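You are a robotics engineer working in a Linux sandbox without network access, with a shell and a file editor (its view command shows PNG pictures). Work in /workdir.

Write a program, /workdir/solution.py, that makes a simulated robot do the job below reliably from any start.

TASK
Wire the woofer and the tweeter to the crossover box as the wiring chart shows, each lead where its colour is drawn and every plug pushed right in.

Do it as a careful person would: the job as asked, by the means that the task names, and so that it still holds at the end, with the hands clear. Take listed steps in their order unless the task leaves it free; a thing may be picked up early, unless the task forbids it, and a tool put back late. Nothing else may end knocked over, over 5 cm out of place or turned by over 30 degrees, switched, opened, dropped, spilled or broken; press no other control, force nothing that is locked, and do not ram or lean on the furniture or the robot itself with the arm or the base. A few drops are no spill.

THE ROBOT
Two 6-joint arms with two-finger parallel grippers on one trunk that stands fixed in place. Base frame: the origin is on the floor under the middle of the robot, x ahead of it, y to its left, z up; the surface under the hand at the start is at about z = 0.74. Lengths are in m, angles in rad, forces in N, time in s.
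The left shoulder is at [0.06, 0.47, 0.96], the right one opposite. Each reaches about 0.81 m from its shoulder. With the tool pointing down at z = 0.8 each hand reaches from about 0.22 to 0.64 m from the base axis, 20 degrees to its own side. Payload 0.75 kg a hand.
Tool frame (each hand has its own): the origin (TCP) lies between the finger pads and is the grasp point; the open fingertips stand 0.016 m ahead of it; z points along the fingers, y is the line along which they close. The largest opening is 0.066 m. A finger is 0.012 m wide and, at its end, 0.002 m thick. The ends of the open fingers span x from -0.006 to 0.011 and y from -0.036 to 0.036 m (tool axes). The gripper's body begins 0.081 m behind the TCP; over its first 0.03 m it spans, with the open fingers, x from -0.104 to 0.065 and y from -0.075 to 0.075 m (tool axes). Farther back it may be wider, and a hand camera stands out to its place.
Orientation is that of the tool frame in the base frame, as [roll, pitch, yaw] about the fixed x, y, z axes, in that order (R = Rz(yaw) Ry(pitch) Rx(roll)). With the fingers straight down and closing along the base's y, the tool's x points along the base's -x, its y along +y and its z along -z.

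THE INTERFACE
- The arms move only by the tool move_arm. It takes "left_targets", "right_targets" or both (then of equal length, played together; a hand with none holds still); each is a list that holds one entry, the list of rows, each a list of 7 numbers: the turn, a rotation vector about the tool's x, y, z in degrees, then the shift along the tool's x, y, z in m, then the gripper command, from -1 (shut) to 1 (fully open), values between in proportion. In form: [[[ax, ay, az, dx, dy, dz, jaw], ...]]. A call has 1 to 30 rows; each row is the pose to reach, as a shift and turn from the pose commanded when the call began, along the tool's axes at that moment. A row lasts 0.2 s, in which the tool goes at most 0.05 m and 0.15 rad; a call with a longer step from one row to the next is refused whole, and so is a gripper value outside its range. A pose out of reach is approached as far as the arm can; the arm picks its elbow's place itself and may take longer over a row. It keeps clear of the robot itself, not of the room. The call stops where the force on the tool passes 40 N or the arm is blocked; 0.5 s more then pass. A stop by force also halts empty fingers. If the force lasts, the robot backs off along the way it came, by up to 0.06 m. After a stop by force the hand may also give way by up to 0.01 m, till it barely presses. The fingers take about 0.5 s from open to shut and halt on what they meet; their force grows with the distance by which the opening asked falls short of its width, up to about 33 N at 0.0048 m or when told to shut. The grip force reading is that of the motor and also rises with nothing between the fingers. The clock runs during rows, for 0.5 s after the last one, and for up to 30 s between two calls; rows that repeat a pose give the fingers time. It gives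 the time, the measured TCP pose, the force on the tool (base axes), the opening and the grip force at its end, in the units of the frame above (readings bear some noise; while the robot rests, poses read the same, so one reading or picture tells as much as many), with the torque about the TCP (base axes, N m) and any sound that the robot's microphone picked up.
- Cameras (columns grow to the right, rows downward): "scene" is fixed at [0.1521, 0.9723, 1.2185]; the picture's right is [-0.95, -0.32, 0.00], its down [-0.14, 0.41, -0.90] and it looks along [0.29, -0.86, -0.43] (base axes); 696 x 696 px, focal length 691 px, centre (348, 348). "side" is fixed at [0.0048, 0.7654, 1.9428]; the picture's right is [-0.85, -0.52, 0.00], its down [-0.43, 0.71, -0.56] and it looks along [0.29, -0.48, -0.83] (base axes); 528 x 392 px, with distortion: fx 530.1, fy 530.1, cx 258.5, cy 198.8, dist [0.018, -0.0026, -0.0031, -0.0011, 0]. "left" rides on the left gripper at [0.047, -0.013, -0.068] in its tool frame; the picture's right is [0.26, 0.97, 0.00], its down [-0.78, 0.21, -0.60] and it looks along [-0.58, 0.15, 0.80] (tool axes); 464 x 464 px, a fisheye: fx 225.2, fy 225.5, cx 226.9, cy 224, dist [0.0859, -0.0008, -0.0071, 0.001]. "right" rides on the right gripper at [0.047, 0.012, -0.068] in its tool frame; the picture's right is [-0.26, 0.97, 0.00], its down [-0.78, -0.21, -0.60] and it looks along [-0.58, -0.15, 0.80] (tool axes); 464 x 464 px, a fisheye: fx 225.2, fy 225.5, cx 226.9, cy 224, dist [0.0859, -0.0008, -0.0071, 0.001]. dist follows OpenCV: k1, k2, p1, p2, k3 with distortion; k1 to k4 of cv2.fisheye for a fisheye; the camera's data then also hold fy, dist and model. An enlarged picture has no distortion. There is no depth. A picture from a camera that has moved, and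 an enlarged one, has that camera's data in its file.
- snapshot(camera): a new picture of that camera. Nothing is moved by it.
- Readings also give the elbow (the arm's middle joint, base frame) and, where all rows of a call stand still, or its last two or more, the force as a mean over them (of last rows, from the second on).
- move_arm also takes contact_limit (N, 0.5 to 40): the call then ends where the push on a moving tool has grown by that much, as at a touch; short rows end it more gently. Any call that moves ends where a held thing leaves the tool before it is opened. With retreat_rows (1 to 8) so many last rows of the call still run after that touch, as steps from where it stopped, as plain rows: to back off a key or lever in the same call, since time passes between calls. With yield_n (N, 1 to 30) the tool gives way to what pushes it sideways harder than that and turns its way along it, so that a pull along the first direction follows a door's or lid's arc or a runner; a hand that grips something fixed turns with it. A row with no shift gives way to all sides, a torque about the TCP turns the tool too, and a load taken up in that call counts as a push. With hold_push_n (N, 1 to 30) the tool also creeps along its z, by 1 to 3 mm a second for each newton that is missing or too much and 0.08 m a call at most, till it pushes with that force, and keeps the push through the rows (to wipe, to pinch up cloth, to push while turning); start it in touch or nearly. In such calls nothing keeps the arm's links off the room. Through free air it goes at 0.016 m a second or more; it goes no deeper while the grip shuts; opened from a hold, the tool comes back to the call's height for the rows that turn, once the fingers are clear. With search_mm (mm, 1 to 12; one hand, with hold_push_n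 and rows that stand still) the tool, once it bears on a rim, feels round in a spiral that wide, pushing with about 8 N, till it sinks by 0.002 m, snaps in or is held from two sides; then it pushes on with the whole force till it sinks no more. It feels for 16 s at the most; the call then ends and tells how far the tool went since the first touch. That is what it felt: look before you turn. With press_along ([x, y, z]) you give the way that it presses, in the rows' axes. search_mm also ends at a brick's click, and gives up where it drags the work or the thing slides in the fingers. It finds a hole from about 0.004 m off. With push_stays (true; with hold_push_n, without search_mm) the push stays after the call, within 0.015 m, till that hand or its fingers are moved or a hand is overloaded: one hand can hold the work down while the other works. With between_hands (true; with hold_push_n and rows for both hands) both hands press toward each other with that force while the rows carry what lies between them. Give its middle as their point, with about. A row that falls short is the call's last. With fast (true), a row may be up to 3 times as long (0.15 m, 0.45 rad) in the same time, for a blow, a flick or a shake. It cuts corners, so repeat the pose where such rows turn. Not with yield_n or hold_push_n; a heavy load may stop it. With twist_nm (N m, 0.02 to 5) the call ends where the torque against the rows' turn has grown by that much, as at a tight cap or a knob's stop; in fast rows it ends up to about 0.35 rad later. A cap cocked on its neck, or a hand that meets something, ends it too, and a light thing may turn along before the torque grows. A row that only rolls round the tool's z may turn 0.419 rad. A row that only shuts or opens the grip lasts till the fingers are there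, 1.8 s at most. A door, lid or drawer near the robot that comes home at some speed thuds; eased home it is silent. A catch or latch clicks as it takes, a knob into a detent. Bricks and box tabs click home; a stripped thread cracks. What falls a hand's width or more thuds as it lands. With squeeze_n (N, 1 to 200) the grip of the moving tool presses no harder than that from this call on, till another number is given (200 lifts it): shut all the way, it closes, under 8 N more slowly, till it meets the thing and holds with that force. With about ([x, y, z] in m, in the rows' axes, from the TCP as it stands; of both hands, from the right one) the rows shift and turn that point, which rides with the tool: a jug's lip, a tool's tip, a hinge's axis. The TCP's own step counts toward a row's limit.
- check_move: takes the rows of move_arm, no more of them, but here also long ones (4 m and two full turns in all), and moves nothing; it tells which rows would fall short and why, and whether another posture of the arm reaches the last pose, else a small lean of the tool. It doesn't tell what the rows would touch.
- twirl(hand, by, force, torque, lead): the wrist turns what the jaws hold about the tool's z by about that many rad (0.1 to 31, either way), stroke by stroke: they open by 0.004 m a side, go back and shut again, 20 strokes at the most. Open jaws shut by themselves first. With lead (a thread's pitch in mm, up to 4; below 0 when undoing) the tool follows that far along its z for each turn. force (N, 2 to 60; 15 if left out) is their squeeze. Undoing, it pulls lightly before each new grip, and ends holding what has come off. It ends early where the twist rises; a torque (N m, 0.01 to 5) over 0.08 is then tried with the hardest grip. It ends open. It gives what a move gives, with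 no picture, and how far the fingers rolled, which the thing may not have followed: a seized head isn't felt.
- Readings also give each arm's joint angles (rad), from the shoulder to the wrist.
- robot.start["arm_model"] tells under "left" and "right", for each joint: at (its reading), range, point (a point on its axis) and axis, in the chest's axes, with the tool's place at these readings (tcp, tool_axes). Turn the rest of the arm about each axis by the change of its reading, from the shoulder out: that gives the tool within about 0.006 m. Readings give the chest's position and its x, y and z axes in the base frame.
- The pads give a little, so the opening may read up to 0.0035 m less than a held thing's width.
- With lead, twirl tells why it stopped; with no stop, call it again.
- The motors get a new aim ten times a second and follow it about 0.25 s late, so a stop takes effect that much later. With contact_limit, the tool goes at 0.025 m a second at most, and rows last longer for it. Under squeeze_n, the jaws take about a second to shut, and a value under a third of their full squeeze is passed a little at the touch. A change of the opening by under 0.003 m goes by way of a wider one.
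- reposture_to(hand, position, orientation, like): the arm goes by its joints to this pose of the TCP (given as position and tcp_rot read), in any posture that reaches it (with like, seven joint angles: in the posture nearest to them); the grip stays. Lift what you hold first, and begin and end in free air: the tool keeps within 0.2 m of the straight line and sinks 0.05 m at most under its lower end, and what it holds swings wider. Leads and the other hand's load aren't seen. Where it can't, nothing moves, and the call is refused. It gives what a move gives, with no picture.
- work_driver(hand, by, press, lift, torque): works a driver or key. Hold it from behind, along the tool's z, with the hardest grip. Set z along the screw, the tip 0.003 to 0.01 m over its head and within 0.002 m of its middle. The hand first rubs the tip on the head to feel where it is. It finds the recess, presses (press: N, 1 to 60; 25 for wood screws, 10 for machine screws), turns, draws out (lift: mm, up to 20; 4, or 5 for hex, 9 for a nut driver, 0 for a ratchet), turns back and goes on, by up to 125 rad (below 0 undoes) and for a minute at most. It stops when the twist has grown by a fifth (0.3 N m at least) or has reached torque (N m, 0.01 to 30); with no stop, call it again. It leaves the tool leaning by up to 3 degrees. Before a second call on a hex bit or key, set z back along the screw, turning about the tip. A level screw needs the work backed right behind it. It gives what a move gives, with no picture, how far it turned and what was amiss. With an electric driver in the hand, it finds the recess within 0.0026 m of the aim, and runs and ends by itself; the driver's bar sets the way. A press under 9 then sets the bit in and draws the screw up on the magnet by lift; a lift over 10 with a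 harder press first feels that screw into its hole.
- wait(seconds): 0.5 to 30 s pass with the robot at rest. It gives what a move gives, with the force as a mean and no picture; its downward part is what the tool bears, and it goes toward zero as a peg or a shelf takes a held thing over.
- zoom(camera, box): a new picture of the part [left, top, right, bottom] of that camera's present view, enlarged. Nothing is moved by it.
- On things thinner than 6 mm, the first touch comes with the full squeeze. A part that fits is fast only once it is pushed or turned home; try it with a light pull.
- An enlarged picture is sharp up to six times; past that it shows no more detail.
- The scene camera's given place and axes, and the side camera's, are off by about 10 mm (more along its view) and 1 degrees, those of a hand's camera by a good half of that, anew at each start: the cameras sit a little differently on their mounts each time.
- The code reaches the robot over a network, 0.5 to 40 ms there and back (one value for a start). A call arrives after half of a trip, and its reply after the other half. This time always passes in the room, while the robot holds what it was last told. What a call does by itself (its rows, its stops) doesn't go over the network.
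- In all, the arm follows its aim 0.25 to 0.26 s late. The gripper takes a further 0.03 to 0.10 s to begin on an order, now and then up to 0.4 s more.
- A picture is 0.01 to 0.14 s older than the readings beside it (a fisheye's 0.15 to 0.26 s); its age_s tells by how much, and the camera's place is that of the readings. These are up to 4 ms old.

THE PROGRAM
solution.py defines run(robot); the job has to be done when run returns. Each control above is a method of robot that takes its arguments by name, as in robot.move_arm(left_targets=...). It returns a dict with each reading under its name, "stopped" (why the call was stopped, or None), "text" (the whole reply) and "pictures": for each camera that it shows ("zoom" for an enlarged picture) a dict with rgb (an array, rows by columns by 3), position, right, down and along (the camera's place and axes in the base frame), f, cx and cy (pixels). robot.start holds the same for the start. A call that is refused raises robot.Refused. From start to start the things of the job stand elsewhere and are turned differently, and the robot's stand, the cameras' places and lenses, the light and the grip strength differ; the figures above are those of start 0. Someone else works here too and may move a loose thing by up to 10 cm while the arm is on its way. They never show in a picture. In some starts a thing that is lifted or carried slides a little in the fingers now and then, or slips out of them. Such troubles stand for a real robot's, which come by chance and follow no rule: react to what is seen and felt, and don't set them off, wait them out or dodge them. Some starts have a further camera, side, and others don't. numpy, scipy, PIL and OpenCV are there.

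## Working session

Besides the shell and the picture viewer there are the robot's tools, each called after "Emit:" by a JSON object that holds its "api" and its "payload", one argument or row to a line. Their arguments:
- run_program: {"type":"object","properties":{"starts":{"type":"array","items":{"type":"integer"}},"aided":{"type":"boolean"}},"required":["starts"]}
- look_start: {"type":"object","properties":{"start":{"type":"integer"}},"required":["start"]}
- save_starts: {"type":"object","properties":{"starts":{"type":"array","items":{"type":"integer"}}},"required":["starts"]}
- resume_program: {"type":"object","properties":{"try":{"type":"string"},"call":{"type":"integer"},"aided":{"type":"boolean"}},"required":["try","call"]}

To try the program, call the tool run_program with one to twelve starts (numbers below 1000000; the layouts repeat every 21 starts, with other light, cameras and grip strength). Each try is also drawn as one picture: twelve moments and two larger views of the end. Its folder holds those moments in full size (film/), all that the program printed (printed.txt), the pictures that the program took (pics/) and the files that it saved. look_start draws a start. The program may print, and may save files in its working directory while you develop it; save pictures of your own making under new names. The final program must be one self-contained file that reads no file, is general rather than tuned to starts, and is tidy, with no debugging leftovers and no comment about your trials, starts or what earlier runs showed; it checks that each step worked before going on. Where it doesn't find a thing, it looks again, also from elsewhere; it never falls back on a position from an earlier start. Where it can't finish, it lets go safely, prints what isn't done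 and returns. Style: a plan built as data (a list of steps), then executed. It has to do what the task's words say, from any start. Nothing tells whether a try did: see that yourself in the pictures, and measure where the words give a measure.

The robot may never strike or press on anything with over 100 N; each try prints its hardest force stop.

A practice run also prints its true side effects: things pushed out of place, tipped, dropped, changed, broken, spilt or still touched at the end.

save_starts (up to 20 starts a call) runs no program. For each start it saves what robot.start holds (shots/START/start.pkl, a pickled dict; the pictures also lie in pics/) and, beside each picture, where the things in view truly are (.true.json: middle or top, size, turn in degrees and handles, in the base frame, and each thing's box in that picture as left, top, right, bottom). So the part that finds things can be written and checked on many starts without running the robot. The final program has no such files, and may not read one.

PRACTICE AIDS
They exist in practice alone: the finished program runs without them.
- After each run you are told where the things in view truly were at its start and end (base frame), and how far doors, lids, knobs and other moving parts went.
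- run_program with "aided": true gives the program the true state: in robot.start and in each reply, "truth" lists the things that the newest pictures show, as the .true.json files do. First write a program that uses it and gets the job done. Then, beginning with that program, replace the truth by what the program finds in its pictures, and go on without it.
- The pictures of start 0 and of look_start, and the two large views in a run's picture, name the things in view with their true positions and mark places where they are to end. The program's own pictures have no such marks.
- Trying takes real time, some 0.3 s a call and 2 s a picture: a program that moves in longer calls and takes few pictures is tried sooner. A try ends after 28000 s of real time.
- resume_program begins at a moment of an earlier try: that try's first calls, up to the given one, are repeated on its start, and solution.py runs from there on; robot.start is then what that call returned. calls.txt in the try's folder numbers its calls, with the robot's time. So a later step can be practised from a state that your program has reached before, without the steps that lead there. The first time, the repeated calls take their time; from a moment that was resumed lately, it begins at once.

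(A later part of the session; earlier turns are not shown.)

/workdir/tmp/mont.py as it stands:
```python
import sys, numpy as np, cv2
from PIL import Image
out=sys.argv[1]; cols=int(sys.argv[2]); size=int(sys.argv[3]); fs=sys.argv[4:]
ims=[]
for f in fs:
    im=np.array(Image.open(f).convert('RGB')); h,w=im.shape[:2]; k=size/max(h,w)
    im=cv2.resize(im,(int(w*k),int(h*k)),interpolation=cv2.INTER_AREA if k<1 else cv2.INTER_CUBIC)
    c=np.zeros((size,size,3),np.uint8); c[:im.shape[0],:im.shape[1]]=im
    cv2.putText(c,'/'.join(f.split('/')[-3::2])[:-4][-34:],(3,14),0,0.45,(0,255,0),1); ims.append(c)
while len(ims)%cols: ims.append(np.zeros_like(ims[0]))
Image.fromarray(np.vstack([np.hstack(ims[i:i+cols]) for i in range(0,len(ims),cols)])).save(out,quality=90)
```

Emit:
{"api": "run_program", "payload": {
  "starts": [0],
  "aided": true
}}

```text
start 0: the program ran to its end; ended at 59 s after 83 calls; force stops 3, the hardest at 40 N; side effects: none; picture: runs/004_start0/film.png
truly, at the start (base frame, m): red test lead middle [0.345, 0.389, 0.743]; red plug middle [0.413, 0.482, 0.746], turned -56.0 degrees; red plug middle [0.457, 0.415, 0.746], turned -56.0 degrees; black test lead middle [0.321, 0.172, 0.743]; black plug middle [0.385, 0.268, 0.746], turned -54.0 degrees; black plug middle [0.432, 0.203, 0.746], turned -54.0 degrees; yellow test lead middle [0.337, 0.053, 0.743]; yellow plug middle [0.441, 0.102, 0.746], turned -85.0 degrees; yellow plug middle [0.447, 0.022, 0.746], turned -85.0 degrees; blue test lead middle [0.26, -0.128, 0.742]; blue plug middle [0.357, -0.067, 0.746], turned -78.0 degrees; blue plug middle [0.374, -0.145, 0.746], turned -78.0 degrees; tweeter test box middle [0.597, -0.121, 0.784], turned -89.0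 degrees; woofer test box middle [0.595, 0.369, 0.784], turned -86.0 degrees; crossover box middle [0.573, 0.136, 0.782], turned -90.0 degrees
truly, at the end (base frame, m): red test lead middle [0.341, 0.396, 0.743]; red plug middle [0.413, 0.482, 0.746], turned -58.0 degrees; red plug middle [0.441, 0.436, 0.746], turned -47.0 degrees; black test lead middle [0.321, 0.172, 0.743]; black plug middle [0.385, 0.268, 0.746], turned -54.0 degrees; black plug middle [0.432, 0.203, 0.746], turned -54.0 degrees; yellow test lead middle [0.337, 0.053, 0.743]; yellow plug middle [0.441, 0.102, 0.746], turned -85.0 degrees; yellow plug middle [0.447, 0.022, 0.746], turned -85.0 degrees; blue test lead middle [0.26, -0.128, 0.742]; blue plug middle [0.357, -0.067, 0.746], turned -78.0 degrees; blue plug middle [0.374, -0.145, 0.746], turned -78.0 degrees; woofer test box middle [0.595, 0.369, 0.784], turned -86.0 degrees; tweeter test box middle [0.597, -0.121, 0.784], turned -89.0 degrees; reject tray middle [0.525, 0.735, 0.752], turned -90.0 degrees; crossover box middle [0.573, 0.136, 0.782], turned -90.0 degrees
 None 45.4 [1.0, -1.0, 1.1] 0.0333 0.0
go left [0.4415 0.4239 0.7917] err [0.  0.3 0.3] [ 0.04 -0.6   0.16] None 46.1 [0.9, -0.9, 1.3] 0.0333 0.1
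go left [0.4415 0.4239 0.7917] err [-1.5  0.9 -1.1] [ 0.55  0.32 -0.46] None 46.9 [-0.8, 0.0, 1.8] 0.0333 0.1
pic 20 left  [('red plug', [0.413, 0.482, 0.746], -57.0, 90), ('red plug', [0.449, 0.43, 0.746], -51.0, 90)]
go left [0.4415 0.4239 0.7617] err [-2.4  1.3  0.3] [0.09 0.18 0.18] None 47.6 [-2.8, 1.7, 2.0] 0.0333 0.1
go left [0.4415 0.4239 0.7617] err [ 0.1  0.2 -0.7] [0.1  0.11 0.26] None 48.3 [-3.9, 1.1, 1.8] 0.0333 0.1
go left [0.4415 0.4239 0.7517] err [ 0.5 -0.6  4.1] [-0.05 -0.3  -0.06] None 49.0 [-12.1, 0.2, 16.3] 0.0338 2.6
go left [0.4415 0.4239 0.7517] err [ 0.6 -0.6  3.7] [ 0.24 -0.59 -0.02] None 49.8 [-21.6, -2.2, 29.8] 0.0338 1.8
pic 21 left  [('red plug', [0.413, 0.482, 0.746], -57.0, 90), ('red plug', [0.448, 0.431, 0.746], -51.0, 90)]
pic 22 scene  [('red plug', [0.413, 0.482, 0.746], -57.0, 90), ('red plug', [0.448, 0.431, 0.746], -51.0, 90)]
go left [0.4421 0.4233 0.7554] err [0.6 1.1 0.5] [ 0.1  -0.06  0.61] stopped in row 1 (left hand): the force on the tool passed its limit at 40 N (the readings are from after the stop); the commanded pose is now the measured one 50.6 [-1.5, 0.2, 5.3] 0.0263 0.0
go left [0.4421 0.4233 0.7554] err [ 2.1 -1.   0.9] [ 0.05 -0.18 -0.43] None 51.9 [1.4, -0.8, 1.0] 0.0112 32.5
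pic 23 left  [('red plug', [0.413, 0.482, 0.746], -58.0, 90), ('red plug', [0.445, 0.434, 0.747], -48.0, 91)]
go left [0.46 0.39 0.79] err [-3.8  0.5 -7.4] [ 0.    0.88 -0.06] None 53.6 [2.4, -0.9, -3.3] 0.0112 33.1
go left [0.46 0.39 0.79] err [-2.4  1.1 -2.2] [ 0.39  0.62 -0.16] None 54.3 [-0.2, -0.2, -3.5] 0.0112 33.1
pic 24 left  [('red plug', [0.413, 0.482, 0.746], -58.0, 90), ('red plug', [0.462, 0.402, 0.779], -83.0, 90)]
pic 25 left  [('red plug', [0.413, 0.482, 0.746], -58.0, 90), ('red plug', [0.462, 0.402, 0.779], -83.0, 90)]
pic 26 scene  [('red plug', [0.413, 0.482, 0.746], -58.0, 90), ('red plug', [0.462, 0.402, 0.779], -83.0, 90)]
go left [0.4415 0.4239 0.7717] err [ 3.2 -1.7  9.5] [-0.67 -1.19 -0.37] None 56.1 [-4.1, 2.0, 2.6] 0.0112 33.3
go left [0.4415 0.4239 0.7537] err [-0.6  0.9  2.4] [-0.15 -0.24  0.53] None 56.8 [-5.9, 1.0, 7.4] 0.0112 32.6
go left [0.4415 0.4239 0.7537] err [ 1.2 -1.5  1.9] [ 0.27 -0.56  0.02] None 58.0 [-10.5, 0.8, 13.5] 0.0334 0.0
go left [0.4415 0.4239 0.8117] err [  1.2   0.5 -12.3] [ 0.58  1.21 -0.13] None 59.0 [3.0, -2.5, -3.1] 0.0334 0.1
```

```bash
cd /workdir/runs/004_start0; cut -c1-220 printed.txt | head -75; ls pics/*.png | tr '\n' ' '; python3 /workdir/tmp/mont.py /workdir/tmp/m.jpg 4 480 $(ls pics/*.png | tail -n +5 | head -13);python3 /workdir/tmp/mont.py /workdir/tmp/m2.jpg 4 480 $(ls pics/*.png | tail -n +18)
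```

```text
go right [ 0.3  -0.3   0.95] err [-0.7  2.7  1. ] [ 0.57  0.4  -0.29] None 2.6 [2.3, 3.3, 0.5] 0.066 0.1
go left [0.38  0.365 0.85 ] err [ 3.7 -1.7  6.4] [-0.7  -0.62  0.69] None 5.0 [1.7, 0.1, 2.3] 0.0661 0.0
go left [0.38  0.365 0.85 ] err [-0.5 -1.9 -0.2] [-0.15 -0.21 -0.81] None 5.7 [0.5, 0.2, 2.0] 0.0661 0.2
pic 0 left  [('red plug', [0.413, 0.482, 0.746], -56.0, 90), ('red plug', [0.457, 0.415, 0.746], -56.0, 90)]
pic 1 left  [('red plug', [0.413, 0.482, 0.746], -56.0, 90), ('red plug', [0.457, 0.415, 0.746], -56.0, 90)]
go left [0.38  0.136 0.85 ] err [-1.6  7.2 -8.1] [0.76 0.48 0.09] None 7.9 [-1.4, 3.9, 1.4] 0.0661 0.1
go left [0.38  0.136 0.85 ] err [ 0.4 -0.6 -2.7] [0.43 0.31 0.22] None 8.6 [-1.5, 3.5, 0.5] 0.0661 0.0
pic 2 left  [('red plug', [0.413, 0.482, 0.746], -56.0, 90), ('red plug', [0.457, 0.415, 0.746], -56.0, 90)]
pic 3 left  [('red plug', [0.413, 0.482, 0.746], -56.0, 90), ('red plug', [0.457, 0.415, 0.746], -56.0, 90)]
go left [0.35 0.4  0.9 ] err [ 1.2 -3.9 -0.7] [ 0.18 -0.02 -0.5 ] None 11.2 [3.6, -2.3, -0.3] 0.0661 0.0
go right [ 0.38 -0.12  0.85] err [ 0.2 -3.5  4.8] [0.27 0.08 0.18] None 13.3 [-2.2, -4.0, 1.9] 0.066 0.0
go right [ 0.38 -0.12  0.85] err [0.7 0.5 0.4] [-0.06 -0.61  0.14] None 14.0 [-1.8, -4.7, 1.0] 0.066 0.0
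pic 4 right  [('red plug', [0.413, 0.482, 0.746], -56.0, 90), ('red plug', [0.457, 0.415, 0.746], -56.0, 90)]
pic 5 right  [('red plug', [0.413, 0.482, 0.746], -56.0, 90), ('red plug', [0.457, 0.415, 0.746], -56.0, 90)]
go left [0.452  0.4116 0.7937] err [-3.  -2.9  3.9] [-0.39 -0.48 -0.66] None 15.8 [-3.8, 0.2, 0.4] 0.033 0.0
go left [0.452  0.4116 0.7937] err [ 1.1 -0.3 -0.1] [-0.13  0.04  0.27] None 16.5 [-3.1, 0.3, 1.0] 0.033 0.0
go left [0.452  0.4116 0.7937] err [ 1.4  0.1 -0.1] [-0.07 -0.06  0.33] None 17.2 [-1.2, 0.6, 0.3] 0.033 0.0
pic 6 left  [('red plug', [0.413, 0.482, 0.746], -56.0, 90), ('red plug', [0.457, 0.415, 0.746], -56.0, 90)]
go left [0.452  0.4116 0.7637] err [2.5 0.2 4. ] [ 0.   -0.36  0.24] None 18.0 [1.4, -0.8, 1.1] 0.033 0.0
go left [0.452  0.4116 0.7637] err [ 0.8 -0.1 -0.3] [-0.09 -0.22 -0.04] None 18.7 [1.2, -0.1, 2.2] 0.033 0.0
go left [0.452  0.4116 0.7537] err [-0.2  0.4  4.7] [ 0.14 -0.06 -0.25] None 19.4 [-7.5, 0.4, 17.4] 0.032 0.0
go left [0.452  0.4116 0.7537] err [0.2 0.1 4.5] [ 0.33 -0.14 -0.57] None 20.3 [-13.8, 1.6, 30.4] 0.0316 0.1
pic 7 left  [('red plug', [0.413, 0.482, 0.746], -56.0, 90), ('red plug', [0.457, 0.415, 0.746], -56.0, 90)]
pic 8 scene  [('red plug', [0.413, 0.482, 0.746], -56.0, 90), ('red plug', [0.457, 0.415, 0.746], -56.0, 90)]
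go left [0.4522 0.4117 0.7582] err [ 1.6 -2.4  0.2] [-0.42 -0.28  0.15] stopped in row 1 (left hand): the force on the tool passed its limit at 40 N (the readings are from after the stop); the commanded pose is now the m
go left [0.4522 0.4117 0.7582] err [ 1.8 -2.4  0.3] [-0.41 -0.41 -0.04] None 22.5 [1.9, -2.4, 3.9] 0.0112 33.5
pic 9 left  [('red plug', [0.413, 0.482, 0.746], -56.0, 90), ('red plug', [0.456, 0.417, 0.747], -55.0, 90)]
go left [0.46 0.39 0.79] err [-5.4  1.8 -9.7] [0.49 1.46 0.25] None 24.0 [2.0, -0.4, -2.7] 0.0112 32.9
go left [0.46 0.39 0.79] err [-2.4  0.7 -1.3] [ 0.28  0.41 -0.45] None 24.7 [1.3, 0.4, -2.6] 0.0112 33.7
pic 10 left  [('red plug', [0.413, 0.482, 0.746], -56.0, 90), ('red plug', [0.46, 0.396, 0.776], -84.0, 89)]
pic 11 left  [('red plug', [0.413, 0.482, 0.746], -56.0, 90), ('red plug', [0.46, 0.396, 0.776], -84.0, 89)]
pic 12 scene  [('red plug', [0.413, 0.482, 0.746], -56.0, 90), ('red plug', [0.46, 0.396, 0.776], -84.0, 89)]
go left [0.452  0.4116 0.7737] err [ 5.8 -0.9 13.7] [-0.83 -1.89 -0.3 ] None 26.3 [-2.8, 1.5, 1.1] 0.0112 32.7
go left [0.452  0.4116 0.7557] err [0.2 1.5 2.8] [ 0.47 -0.04  0.28] None 27.2 [-7.6, 0.7, 9.8] 0.0112 33.0
go left [0.452  0.4116 0.7557] err [-1.4  5.1  2.7] [1.02 0.53 0.32] None 28.5 [-17.4, 7.2, 27.6] 0.0306 0.1
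go left [0.452  0.4116 0.8137] err [ -4.2  -3.6 -19.7] [-0.56  1.2  -0.05] None 29.4 [-0.6, 1.6, -3.4] 0.0334 0.1
go left [0.4465 0.4163 0.7929] err [ 5.4 -0.9  5.3] [-0.51 -0.62  0.26] None 30.6 [4.1, -1.9, -2.0] 0.0334 0.0
go left [0.4465 0.4163 0.7929] err [0.9 0.5 2.9] [ 0.07 -0.4  -0.09] None 31.3 [2.5, -1.6, -0.5] 0.0334 0.0
go left [0.4465 0.4163 0.7929] err [-0.  -0.4  2.4] [-0.11 -0.32 -0.09] None 32.0 [0.4, -1.1, -0.4] 0.0334 0.1
pic 13 left  [('red plug', [0.413, 0.482, 0.746], -57.0, 90), ('red plug', [0.453, 0.421, 0.746], -54.0, 90)]
go left [0.4465 0.4163 0.7629] err [-0.1  0.7  4.8] [ 0.06 -0.55  0.37] None 32.9 [-1.7, 1.6, 1.4] 0.0334 0.1
go left [0.4465 0.4163 0.7629] err [-1.  -0.8 -1.8] [-0.04  0.36 -0.4 ] None 33.9 [-1.9, -0.5, 1.3] 0.0334 0.0
go left [0.4465 0.4163 0.7529] err [-0.  -1.2  5.1] [ 0.11 -0.45  0.03] None 34.6 [-17.3, 1.4, 20.4] 0.0317 0.1
go left [0.4465 0.4163 0.7529] err [ 0.4 -1.6  5.5] [ 0.43 -0.64 -0.12] stopped in row 1 (left hand): the force on the tool passed its limit at 40 N (the readings are from after the stop); the commanded pose is now the m
pic 14 left  [('red plug', [0.413, 0.482, 0.746], -57.0, 90), ('red plug', [0.453, 0.421, 0.746], -54.0, 90)]
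pic 15 scene  [('red plug', [0.413, 0.482, 0.746], -57.0, 90), ('red plug', [0.453, 0.421, 0.746], -54.0, 90)]
go left [0.4469 0.4147 0.7584] err [-0.1  0.1  0. ] [ 0.01  0.08 -0.08] None 36.7 [-1.6, -0.8, 1.5] 0.011 32.7
go left [0.4469 0.4147 0.7584] err [-0.1  0.1  0. ] [ 0.01  0.08 -0.08] None 37.4 [-1.8, -0.2, 1.4] 0.011 32.9
pic 16 left  [('red plug', [0.413, 0.482, 0.746], -57.0, 90), ('red plug', [0.449, 0.427, 0.746], -52.0, 90)]
go left [0.46 0.39 0.79] err [-2.   0.6 -8.3] [0.26 1.03 0.06] None 39.0 [3.0, -1.8, -2.9] 0.011 33.0
go left [0.46 0.39 0.79] err [ 0.6 -0.4  0.6] [-0.03  0.03 -0.32] None 39.7 [4.2, -1.1, -4.1] 0.011 32.8
pic 17 left  [('red plug', [0.413, 0.482, 0.746], -57.0, 90), ('red plug', [0.465, 0.4, 0.777], -84.0, 90)]
pic 18 left  [('red plug', [0.413, 0.482, 0.746], -57.0, 90), ('red plug', [0.465, 0.4, 0.777], -84.0, 90)]
pic 19 scene  [('red plug', [0.413, 0.482, 0.746], -57.0, 90), ('red plug', [0.465, 0.4, 0.777], -84.0, 90)]
go left [0.4465 0.4163 0.7729] err [ 0.4 -0.2  9.5] [-0.79 -1.32 -0.41] None 41.3 [-3.7, 2.1, 2.3] 0.011 33.6
go left [0.4465 0.4163 0.7549] err [0.1 1.8 3.3] [ 0.31 -0.37  0.83] None 42.1 [-9.2, 1.7, 12.2] 0.011 32.4
go left [0.4465 0.4163 0.7549] err [0.7 4.3 3.5] [ 0.92 -0.21  0.55] None 43.4 [-19.8, 4.0, 24.4] 0.0307 0.0
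go left [0.4465 0.4163 0.8129] err [ -3.   -2.8 -18.8] [-0.4   1.73 -0.81] None 44.3 [2.0, -0.5, -3.3] 0.0333 0.0
go left [0.4415 0.4239 0.7917] err [ 7.3 -3.5 13.9] [-1.16 -1.24  0.2 ] None 45.4 [1.0, -1.0, 1.1] 0.0333 0.0
go left [0.4415 0.4239 0.7917] err [0.  0.3 0.3] [ 0.04 -0.6   0.16] None 46.1 [0.9, -0.9, 1.3] 0.0333 0.1
go left [0.4415 0.4239 0.7917] err [-1.5  0.9 -1.1] [ 0.55  0.32 -0.46] None 46.9 [-0.8, 0.0, 1.8] 0.0333 0.1
pic 20 left  [('red plug', [0.413, 0.482, 0.746], -57.0, 90), ('red plug', [0.449, 0.43, 0.746], -51.0, 90)]
go left [0.4415 0.4239 0.7617] err [-2.4  1.3  0.3] [0.09 0.18 0.18] None 47.6 [-2.8, 1.7, 2.0] 0.0333 0.1
go left [0.4415 0.4239 0.7617] err [ 0.1  0.2 -0.7] [0.1  0.11 0.26] None 48.3 [-3.9, 1.1, 1.8] 0.0333 0.1
go left [0.4415 0.4239 0.7517] err [ 0.5 -0.6  4.1] [-0.05 -0.3  -0.06] None 49.0 [-12.1, 0.2, 16.3] 0.0338 2.6
go left [0.4415 0.4239 0.7517] err [ 0.6 -0.6  3.7] [ 0.24 -0.59 -0.02] None 49.8 [-21.6, -2.2, 29.8] 0.0338 1.8
pic 21 left  [('red plug', [0.413, 0.482, 0.746], -57.0, 90), ('red plug', [0.448, 0.431, 0.746], -51.0, 90)]
pic 22 scene  [('red plug', [0.413, 0.482, 0.746], -57.0, 90), ('red plug', [0.448, 0.431, 0.746], -51.0, 90)]
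go left [0.4421 0.4233 0.7554] err [0.6 1.1 0.5] [ 0.1  -0.06  0.61] stopped in row 1 (left hand): the force on the tool passed its limit at 40 N (the readings are from after the stop); the commanded pose is now the meas
go left [0.4421 0.4233 0.7554] err [ 2.1 -1.   0.9] [ 0.05 -0.18 -0.43] None 51.9 [1.4, -0.8, 1.0] 0.0112 32.5
pic 23 left  [('red plug', [0.413, 0.482, 0.746], -58.0, 90), ('red plug', [0.445, 0.434, 0.747], -48.0, 91)]
go left [0.46 0.39 0.79] err [-3.8  0.5 -7.4] [ 0.    0.88 -0.06] None 53.6 [2.4, -0.9, -3.3] 0.0112 33.1
go left [0.46 0.39 0.79] err [-2.4  1.1 -2.2] [ 0.39  0.62 -0.16] None 54.3 [-0.2, -0.2, -3.5] 0.0112 33.1
pic 24 left  [('red plug', [0.413, 0.482, 0.746], -58.0, 90), ('red plug', [0.462, 0.402, 0.779], -83.0, 90)]
pic 25 left  [('red plug', [0.413, 0.482, 0.746], -58.0, 90), ('red plug', [0.462, 0.402, 0.779], -83.0, 90)]
pics/000_left.png pics/000_right.png pics/000_scene.png pics/000_side.png pics/005_left.png pics/006_zoom.png pics/009_left.png pics/010_zoom.png pics/015_right.png pics/016_zoom.png pics/017_scene.png pics/021_left.png pics/027_zoom.png pics/028_zoom.png pics/031_zoom.png pics/035_left.png pics/036_zoom.png pics/037_zoom.png pics/042_scene.png pics/046_left.png pics/052_zoom.png pics/053_zoom.png pics/056_zoom.png pics/060_left.png pics/061_zoom.png pics/062_zoom.png pics/067_scene.png pics/071_left.png pics/077_zoom.png pics/078_zoom.png pics/081_zoom.png pics/084_left.png pics/085_zoom.png pics/086_zoom.png 
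```

View /workdir/tmp/m.jpg

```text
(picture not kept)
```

View /workdir/tmp/m2.jpg

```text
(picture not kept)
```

```bash
cd /workdir; cat > tmp/lib0.py <<'E'
import numpy as np, cv2, json, pickle
from PIL import Image
from scipy.spatial.transform import Rotation as Rot
from scipy.optimize import least_squares
def ortho(M):
    u,_,v=np.linalg.svd(M); return u@v
class Cam:
    def __init__(s,p):
        s.rgb=p['rgb']; s.pos=np.array(p['position'],float); s.R=ortho(np.array([p['right'],p['down'],p['along']],float).T)
        s.f=np.array([p['f'],p.get('fy',p['f'])]); s.c=np.array([p['cx'],p['cy']]); s.model=p.get('model'); s.dist=p.get('dist')
    def pc(s,X):
        X=np.asarray(X,float)
        if s.model=='fisheye':
            r=np.hypot(X[...,0],X[...,1])+1e-12; th=np.arctan2(r,X[...,2]); t=th*th; k=s.dist
            return X[...,:2]*(th*(1+t*(k[0]+t*(k[1]+t*(k[2]+t*k[3]))))/r)[...,None]*s.f+s.c
        return X[...,:2]/X[...,2:]*s.f+s.c
    def proj(s,P): return s.pc((np.asarray(P)-s.pos)@s.R)
def load(path):
    p=json.load(open(path+'.json')); p['rgb']=np.array(Image.open(path+'.png').convert('RGB')); return Cam(p)
def rect(cam,o,a,b,ra,rb,s):
    u=np.arange(ra[0],ra[1],s); v=np.arange(rb[0],rb[1],s)
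    P=np.array(o)+u[None,:,None]*np.array(a)+v[:,None,None]*np.array(b)
    q=cam.proj(P).astype(np.float32)-0.5
    return cv2.remap(cam.rgb,q[...,0],q[...,1],cv2.INTER_CUBIC)
E
cat > tmp/g1.py <<'E'
import sys; sys.path.insert(0,'tmp')
from lib0 import *
out=[]
for f,c,yaw in [('006_zoom',[0.595,0.369],4),('010_zoom',[0.573,0.136],0),('009_left',[0.573,0.136],0),('016_zoom',[0.597,-0.121],1)]:
    cam=load('runs/004_start0/pics/'+f); y=np.radians(yaw); n=np.array([np.cos(y),np.sin(y),0]); t=np.array([np.sin(y),-np.cos(y),0])
    o=np.array([*c,0.74])-0.075*n
    im=rect(cam,o,t,[0,0,-1],(-.15,.15),(-.1,.02),0.0003)
    for k in range(-15,16): cv2.line(im,(int(500+k*100/3),390),(int(500+k*100/3),400),(0,255,0),1)
    for k in range(0,12): cv2.line(im,(0,int(k*100/3)),(10,int(k*100/3)),(0,255,0),1)
    out.append(im[:400,:1000])
Image.fromarray(np.vstack([np.hstack(out[:2]),np.hstack(out[2:])])).save('tmp/m.jpg',quality=92)
E
python3 tmp/g1.py
```

```text
(no output)
```

View /workdir/tmp/m.jpg

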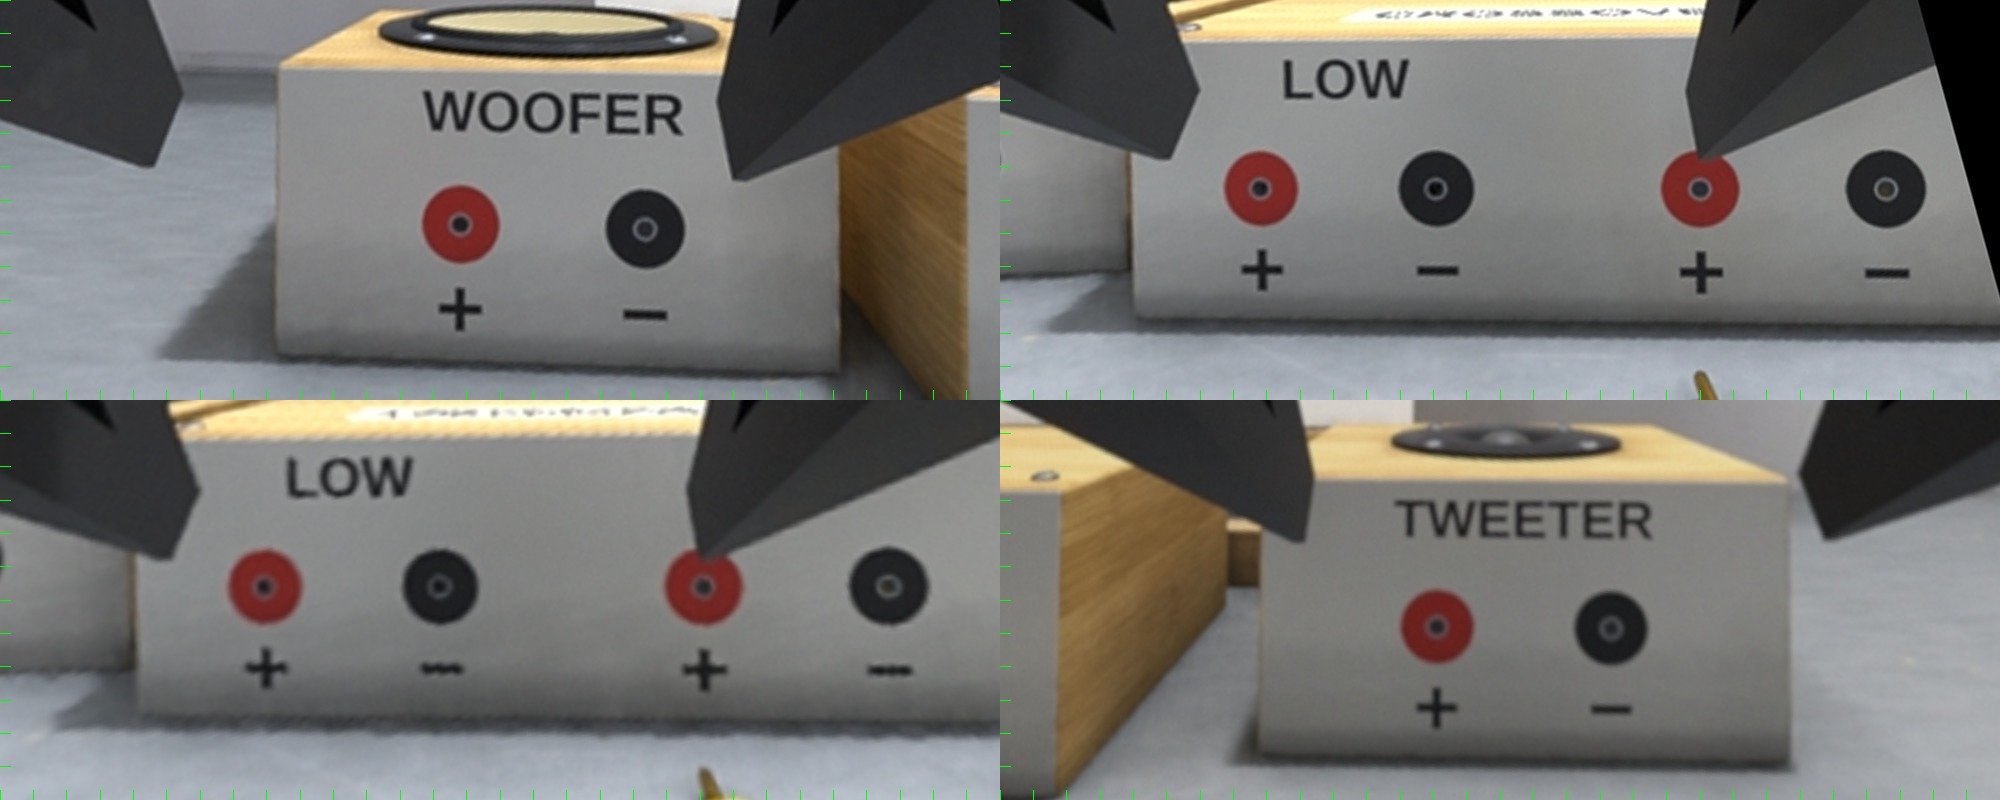

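```bash
cd /workdir; cat > tmp/g2.py <<'E'
import sys; sys.path.insert(0,'tmp')
from lib0 import *
ims=[]
for i in range(21):
    s=pickle.load(open(f'shots/{i}/start.pkl','rb'))
    o=[]
    for h in('left','right'):
        c=Cam(s['pictures'][h]); R=Rot.from_euler('xyz',s[h+'_tcp_rot']).as_matrix()
        o+= [np.round(R.T@(c.pos-s[h+'_position'])*1000,1),np.round(Rot.from_matrix(R.T@c.R).as_euler('xyz',degrees=True),1),c.c]
    print(i,*o)
    if i<12: ims.append(s['pictures']['left']['rgb'])
Image.fromarray(np.vstack([np.hstack(ims[k:k+4]) for k in (0,4,8)])).save('tmp/m.jpg',quality=92)
E
python3 tmp/g2.py
cat > solution.py <<'E'
import numpy as np, time, pickle
from scipy.spatial.transform import Rotation as Rot
def pose(r,h):
    T=np.eye(4); T[:3,3]=r[h+'_position']; T[:3,:3]=Rot.from_euler('xyz',r[h+'_tcp_rot']).as_matrix(); return T
def down(p,yaw=0,pitch=0,lean=0):
    T=np.eye(4); T[:3,3]=p
    T[:3,:3]=Rot.from_euler('yxz',[-pitch,lean,yaw],degrees=True).as_matrix()@np.diag([-1.,1,-1]); return T
LOG=[]
class A:
    def __init__(s,robot): s.robot=robot; s.r=robot.start; s.cmd={h:pose(s.r,h) for h in('left','right')}
    def go(s,h,T,jaw=1,step=0.03,tag='',hold=0,**kw):
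        D=np.linalg.inv(s.cmd[h])@T; d=D[:3,3]; w=Rot.from_matrix(D[:3,:3]).as_rotvec()
        n=int(max(1,np.ceil(np.linalg.norm(d)/step),np.ceil(np.linalg.norm(w)/0.12)))
        rows=[[*map(float,np.degrees(w)*k/n),*map(float,d*k/n),jaw] for k in range(1,n+1)]
        rows+=rows[-1:]*hold
        s.r=s.robot.move_arm(**{h+'_targets':[rows]},**kw); s.cmd[h]=T.copy()
        if s.r['stopped']: print(s.r['stopped'])
        LOG.append(dict(kind='move',h=h,cmd=T.copy(),r={k:v for k,v in s.r.items() if k not in('pictures','truth')},tag=tag))
        return s.r
    def shot(s,cam,box=None,tag=''):
        r=s.robot.snapshot(camera=cam) if box is None else s.robot.zoom(camera=cam,box=box)
        p=list(r['pictures'].values())[0]
        LOG.append(dict(kind='pic',cam=cam,pic=p,truth=r.get('truth'),r={k:v for k,v in s.r.items() if k not in('pictures','truth')},tag=tag))
        return p
def run(robot):
    a=A(robot); rng=np.random.default_rng(1)
    LOG.append(dict(kind='start',r={k:v for k,v in robot.start.items() if k!='pictures'}))
    th={t['name']:t for t in robot.snapshot(camera='scene')['truth']+robot.start['truth']}
    a.go('right',down([0.3,-0.3,0.95],0,20))
    a.go('left',down([0.3,0.3,0.95],0,20))
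    for h,sg,name,dy in(('left',1,'woofer test box',0),('left',1,'crossover box',0.065),('right',-1,'crossover box',-0.065),('right',-1,'tweeter test box',0)):
        c=np.array(th[name]['centre'])+[-0.075,dy,0]
        lean=-sg*15 if name[0]=='c' else 0
        base=down([c[0]-0.07,c[1],0.80],0,17,lean)
        a.go(h,down([c[0]-0.12,c[1],0.88],0,17,lean))
        a.go(h,base)
        a.shot(h,[100,130,360,390])
        for k in range(24):
            T=base.copy(); s=[0.012,0.004][k//12]
            T[:3,3]+=rng.uniform(-s,s,3); T[:3,:3]=Rot.from_rotvec(rng.uniform(-s,s,3)*4).as_matrix()@T[:3,:3]
            a.go(h,T)
            if k%3==2: a.shot(h,[100,130,360,390])
        a.go(h,T,hold=5)
        a.go(h,down([c[0]-0.15,c[1],0.9],0,30,0)); a.shot(h)
        a.go(h,down([0.3,sg*0.3,0.95],0,20));a.shot(h)
    for h in('left','right'):
        for jaw in(1,0.3,-0.2,-0.64):
            a.go(h,down([0.35,0.3 if h=='left' else -0.3,0.95],0,0),jaw=jaw,hold=3); a.shot(h);  a.shot(h,[120,130,330,340])
    pickle.dump(LOG,open('log.pkl','wb'))
E
```

```text
0 [ 46.6 -12.3 -67.7] [-36.6   0.   75.1] [226.9 224. ] [ 47.2  12.5 -67.3] [-36.6   0.  104.8] [226.9 224. ]
1 [ 48.3 -12.4 -67.6] [-36.6   0.1  75.3] [226.9 224. ] [ 47.6  12.5 -67.6] [-36.7  -0.  104.9] [226.9 224. ]
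2 [ 47.4 -11.8 -67.5] [-36.6   0.   75.4] [226.9 224. ] [ 47.3  12.4 -67.4] [-36.6  -0.  104.9] [226.9 224. ]
3 [ 46.9 -12.3 -67.7] [-36.6  -0.   75.2] [226.9 224. ] [ 47.3  12.4 -67.6] [-3.660e+01 -1.000e-01  1.048e+02] [226.9 224. ]
4 [ 46.9 -13.7 -67.7] [-36.5  -0.   75.1] [226.9 224. ] [ 47.6  12.6 -67.7] [-3.650e+01 -1.000e-01  1.048e+02] [226.9 224. ]
5 [ 46.7 -13.5 -67.6] [-36.6   0.   75.2] [226.9 224. ] [ 47.4  12.7 -67.7] [-36.6   0.  104.8] [226.9 224. ]
6 [ 46.7 -13.5 -67.6] [-36.5   0.1  75.1] [226.9 224. ] [ 47.6  12.3 -67.7] [-36.5  -0.  104.8] [226.9 224. ]
7 [ 48.8 -12.2 -67.8] [-36.6  -0.2  75.1] [226.9 224. ] [ 47.5  12.7 -67.3] [-3.670e+01 -1.000e-01  1.048e+02] [226.9 224. ]
8 [ 48.5 -12.2 -67.8] [-36.6  -0.   75.2] [226.9 224. ] [ 47.5  12.8 -67.6] [-36.6   0.  104.9] [226.9 224. ]
9 [ 46.9 -12.2 -67.5] [-36.7   0.1  75.2] [226.9 224. ] [ 47.4  12.3 -67.7] [-36.6   0.  104.8] [226.9 224. ]
10 [ 46.6 -12.6 -67.7] [-36.7   0.1  75.1] [226.9 224. ] [ 47.5  12.5 -67.5] [-36.6   0.  104.8] [226.9 224. ]
11 [ 48.3 -13.2 -67.6] [-36.6   0.1  75.2] [226.9 224. ] [ 47.7  12.6 -67.4] [-3.660e+01  1.000e-01  1.049e+02] [226.9 224. ]
12 [ 47.9 -13.2 -67.7] [-36.6   0.   75.1] [226.9 224. ] [ 47.7  12.4 -67.6] [-36.7  -0.  104.8] [226.9 224. ]
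13 [ 47.4 -14.  -67.8] [-36.6   0.1  75.2] [226.9 224. ] [ 47.5  12.5 -67.1] [-3.660e+01 -1.000e-01  1.049e+02] [226.9 224. ]
14 [ 47.2 -13.6 -67.7] [-36.6   0.   75.3] [226.9 224. ] [ 47.7  12.3 -67.6] [-36.6  -0.  104.9] [226.9 224. ]
15 [ 47.2 -13.  -67.5] [-36.6  -0.   75.2] [226.9 224. ] [ 48.4  12.7 -67.1] [-36.6   0.  104.9] [226.9 224. ]
16 [ 47.4 -12.5 -67.3] [-36.6  -0.   75.1] [226.9 224. ] [ 47.4  12.6 -67.5] [-3.670e+01  1.000e-01  1.048e+02] [226.9 224. ]
17 [ 47.1 -11.7 -67.7] [-36.9   0.   75.2] [226.9 224. ] [ 47.3  12.5 -67.6] [-36.7   0.  104.9] [226.9 224. ]
18 [ 47.3 -11.5 -67.7] [-36.6   0.   75.2] [226.9 224. ] [ 47.6  12.9 -67.5] [-36.6   0.  104.8] [226.9 224. ]
19 [ 48.  -13.7 -68. ] [-36.6   0.   75.2] [226.9 224. ] [ 47.7  12.  -67.5] [-36.6  -0.  104.8] [226.9 224. ]
20 [ 46.5 -12.8 -67.7] [-36.7   0.1  75.1] [226.9 224. ] [ 47.3  12.7 -67.8] [-3.670e+01  1.000e-01  1.048e+02] [226.9 224. ]
```

Emit:
{"api": "run_program", "payload": {
  "starts": [0,9,5],
  "aided": true
}}

```text
start 0: the program ran to its end; ended at 125 s after 187 calls; force stops 0; side effects: none; picture: runs/005_start0/film.png
truly, at the start (base frame, m): red test lead middle [0.345, 0.389, 0.743]; red plug middle [0.413, 0.482, 0.746], turned -56.0 degrees; red plug middle [0.457, 0.415, 0.746], turned -56.0 degrees; black test lead middle [0.321, 0.172, 0.743]; black plug middle [0.385, 0.268, 0.746], turned -54.0 degrees; black plug middle [0.432, 0.203, 0.746], turned -54.0 degrees; yellow test lead middle [0.337, 0.053, 0.743]; yellow plug middle [0.441, 0.102, 0.746], turned -85.0 degrees; yellow plug middle [0.447, 0.022, 0.746], turned -85.0 degrees; blue test lead middle [0.26, -0.128, 0.742]; blue plug middle [0.357, -0.067, 0.746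], turned -78.0 degrees; blue plug middle [0.374, -0.145, 0.746], turned -78.0 degrees; tweeter test box middle [0.597, -0.121, 0.784], turned -89.0 degrees; woofer test box middle [0.595, 0.369, 0.784], turned -86.0 degrees; crossover box middle [0.573, 0.136, 0.782], turned -90.0 degrees
truly, at the end (base frame, m): red test lead middle [0.345, 0.389, 0.743]; red plug middle [0.413, 0.482, 0.746], turned -56.0 degrees; red plug middle [0.457, 0.415, 0.746], turned -56.0 degrees; black test lead middle [0.321, 0.172, 0.743]; black plug middle [0.385, 0.268, 0.746], turned -54.0 degrees; black plug middle [0.432, 0.203, 0.746], turned -54.0 degrees; yellow test lead middle [0.337, 0.053, 0.743]; yellow plug middle [0.441, 0.102, 0.746], turned -85.0 degrees; yellow plug middle [0.447, 0.022, 0.746], turned -85.0 degrees; blue test lead middle [0.26, -0.128, 0.742]; blue plug middle [0.357, -0.067, 0.746], turned -78.0 degrees; blue plug middle [0.374, -0.145, 0.746], turned -78.0 degrees; thumb nut middle [0.36, -0.435, 0.747], turned -90.0 degrees; grey coil middle [0.44, -0.425, 0.749], turned -65.0 degrees; cream coil middle [0.535, -0.405, 0.753], turned -105.0 degrees; thumb nut middle [0.39, -0.51, 0.747], turned -90.0 degrees

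start 9: the program ran to its end; ended at 130 s after 187 calls; force stops 0; side effects: none; picture: runs/005_start9/film.png
truly, at the start (base frame, m): red test lead middle [0.342, 0.136, 0.743]; red plug middle [0.445, 0.187, 0.746], turned -84.0 degrees; red plug middle [0.453, 0.107, 0.746], turned -84.0 degrees; black test lead middle [0.357, -0.044, 0.743]; black plug middle [0.446, 0.028, 0.746], turned -71.0 degrees; black plug middle [0.472, -0.048, 0.746], turned -71.0 degrees; yellow test lead middle [0.347, -0.166, 0.743]; yellow plug middle [0.439, -0.097, 0.746], turned -73.0 degrees; yellow plug middle [0.462, -0.173, 0.746], turned -73.0 degrees; blue test lead middle [0.406, -0.317, 0.743]; blue plug middle [0.518, -0.342, 0.746], turned -123.0 degrees; blue plug middle [0.475, -0.409, 0.746], turned -123.0 degrees; woofer test box middle [0.643, 0.193, 0.784], turned -92.0 degrees; crossover box middle [0.65, -0.065, 0.782], turned -90.0 degrees; tweeter test box middle [0.649, -0.296, 0.784], turned -90.0 degrees
truly, at the end (base frame, m): red test lead middle [0.342, 0.136, 0.743]; red plug middle [0.445, 0.187, 0.746], turned -84.0 degrees; red plug middle [0.453, 0.107, 0.746], turned -84.0 degrees; black test lead middle [0.357, -0.044, 0.743]; black plug middle [0.446, 0.028, 0.746], turned -71.0 degrees; black plug middle [0.472, -0.048, 0.746], turned -71.0 degrees; yellow test lead middle [0.347, -0.166, 0.743]; yellow plug middle [0.439, -0.097, 0.746], turned -73.0 degrees; yellow plug middle [0.462, -0.173, 0.746], turned -73.0 degrees; blue test lead middle [0.406, -0.317, 0.743]; blue plug middle [0.518, -0.342, 0.746], turned -123.0 degrees; blue plug middle [0.475, -0.409, 0.746], turned -123.0 degrees; new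 diaphragm middle [0.435, 0.555, 0.748], turned -98.0 degrees; tweeter test box middle [0.649, -0.296, 0.784], turned -90.0 degrees; woofer test box middle [0.643, 0.193, 0.784], turned -92.0 degrees; reject tray middle [0.575, 0.535, 0.752], turned -90.0 degrees

start 5: the program ran to its end; ended at 121 s after 187 calls; force stops 0; side effects: none; picture: runs/005_start5/film.png
truly, at the start (base frame, m): red test lead middle [0.257, 0.287, 0.743]; red plug middle [0.372, 0.287, 0.746], turned -111.0 degrees; red plug middle [0.344, 0.212, 0.746], turned -111.0 degrees; black test lead middle [0.244, 0.102, 0.743]; black plug middle [0.357, 0.125, 0.746], turned -99.0 degrees; black plug middle [0.344, 0.046, 0.746], turned -99.0 degrees; yellow test lead middle [0.273, -0.093, 0.743]; yellow plug middle [0.376, -0.043, 0.746], turned -85.0 degrees; yellow plug middle [0.384, -0.122, 0.746], turned -85.0 degrees; blue test lead middle [0.316, -0.339, 0.743]; blue plug middle [0.384, -0.247, 0.746], turned -57.0 degrees; blue plug middle [0.428, -0.314, 0.746], turned -57.0 degrees; tweeter test box middle [0.55, -0.265, 0.784], turned -90.0 degrees; crossover box middle [0.534, -0.026, 0.782], turned -97.0 degrees; woofer test box middle [0.537, 0.224, 0.784], turned -96.0 degrees
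truly, at the end (base frame, m): red test lead middle [0.257, 0.287, 0.743]; red plug middle [0.372, 0.287, 0.746], turned -111.0 degrees; red plug middle [0.344, 0.212, 0.746], turned -111.0 degrees; black test lead middle [0.244, 0.102, 0.743]; black plug middle [0.357, 0.125, 0.746], turned -99.0 degrees; black plug middle [0.344, 0.046, 0.746], turned -99.0 degrees; yellow test lead middle [0.273, -0.093, 0.743]; yellow plug middle [0.376, -0.043, 0.746], turned -85.0 degrees; yellow plug middle [0.384, -0.122, 0.746], turned -85.0 degrees; blue test lead middle [0.316, -0.339, 0.743]; blue plug middle [0.384, -0.247, 0.746], turned -57.0 degrees; blue plug middle [0.428, -0.314, 0.746], turned -57.0 degrees; woofer test box middle [0.537, 0.224, 0.784], turned -96.0 degrees; tweeter test box middle [0.55, -0.265, 0.784], turned -90.0 degrees; grey coil middle [0.39, -0.575, 0.749], turned -65.0 degrees; cream coil middle [0.485, -0.555, 0.753], turned -105.0 degrees
```

View /workdir/tmp/m.jpg

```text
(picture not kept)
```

```bash
ls /workdir/runs
```

```text
003_start0
004_start0
005_start0
005_start5
005_start9
```

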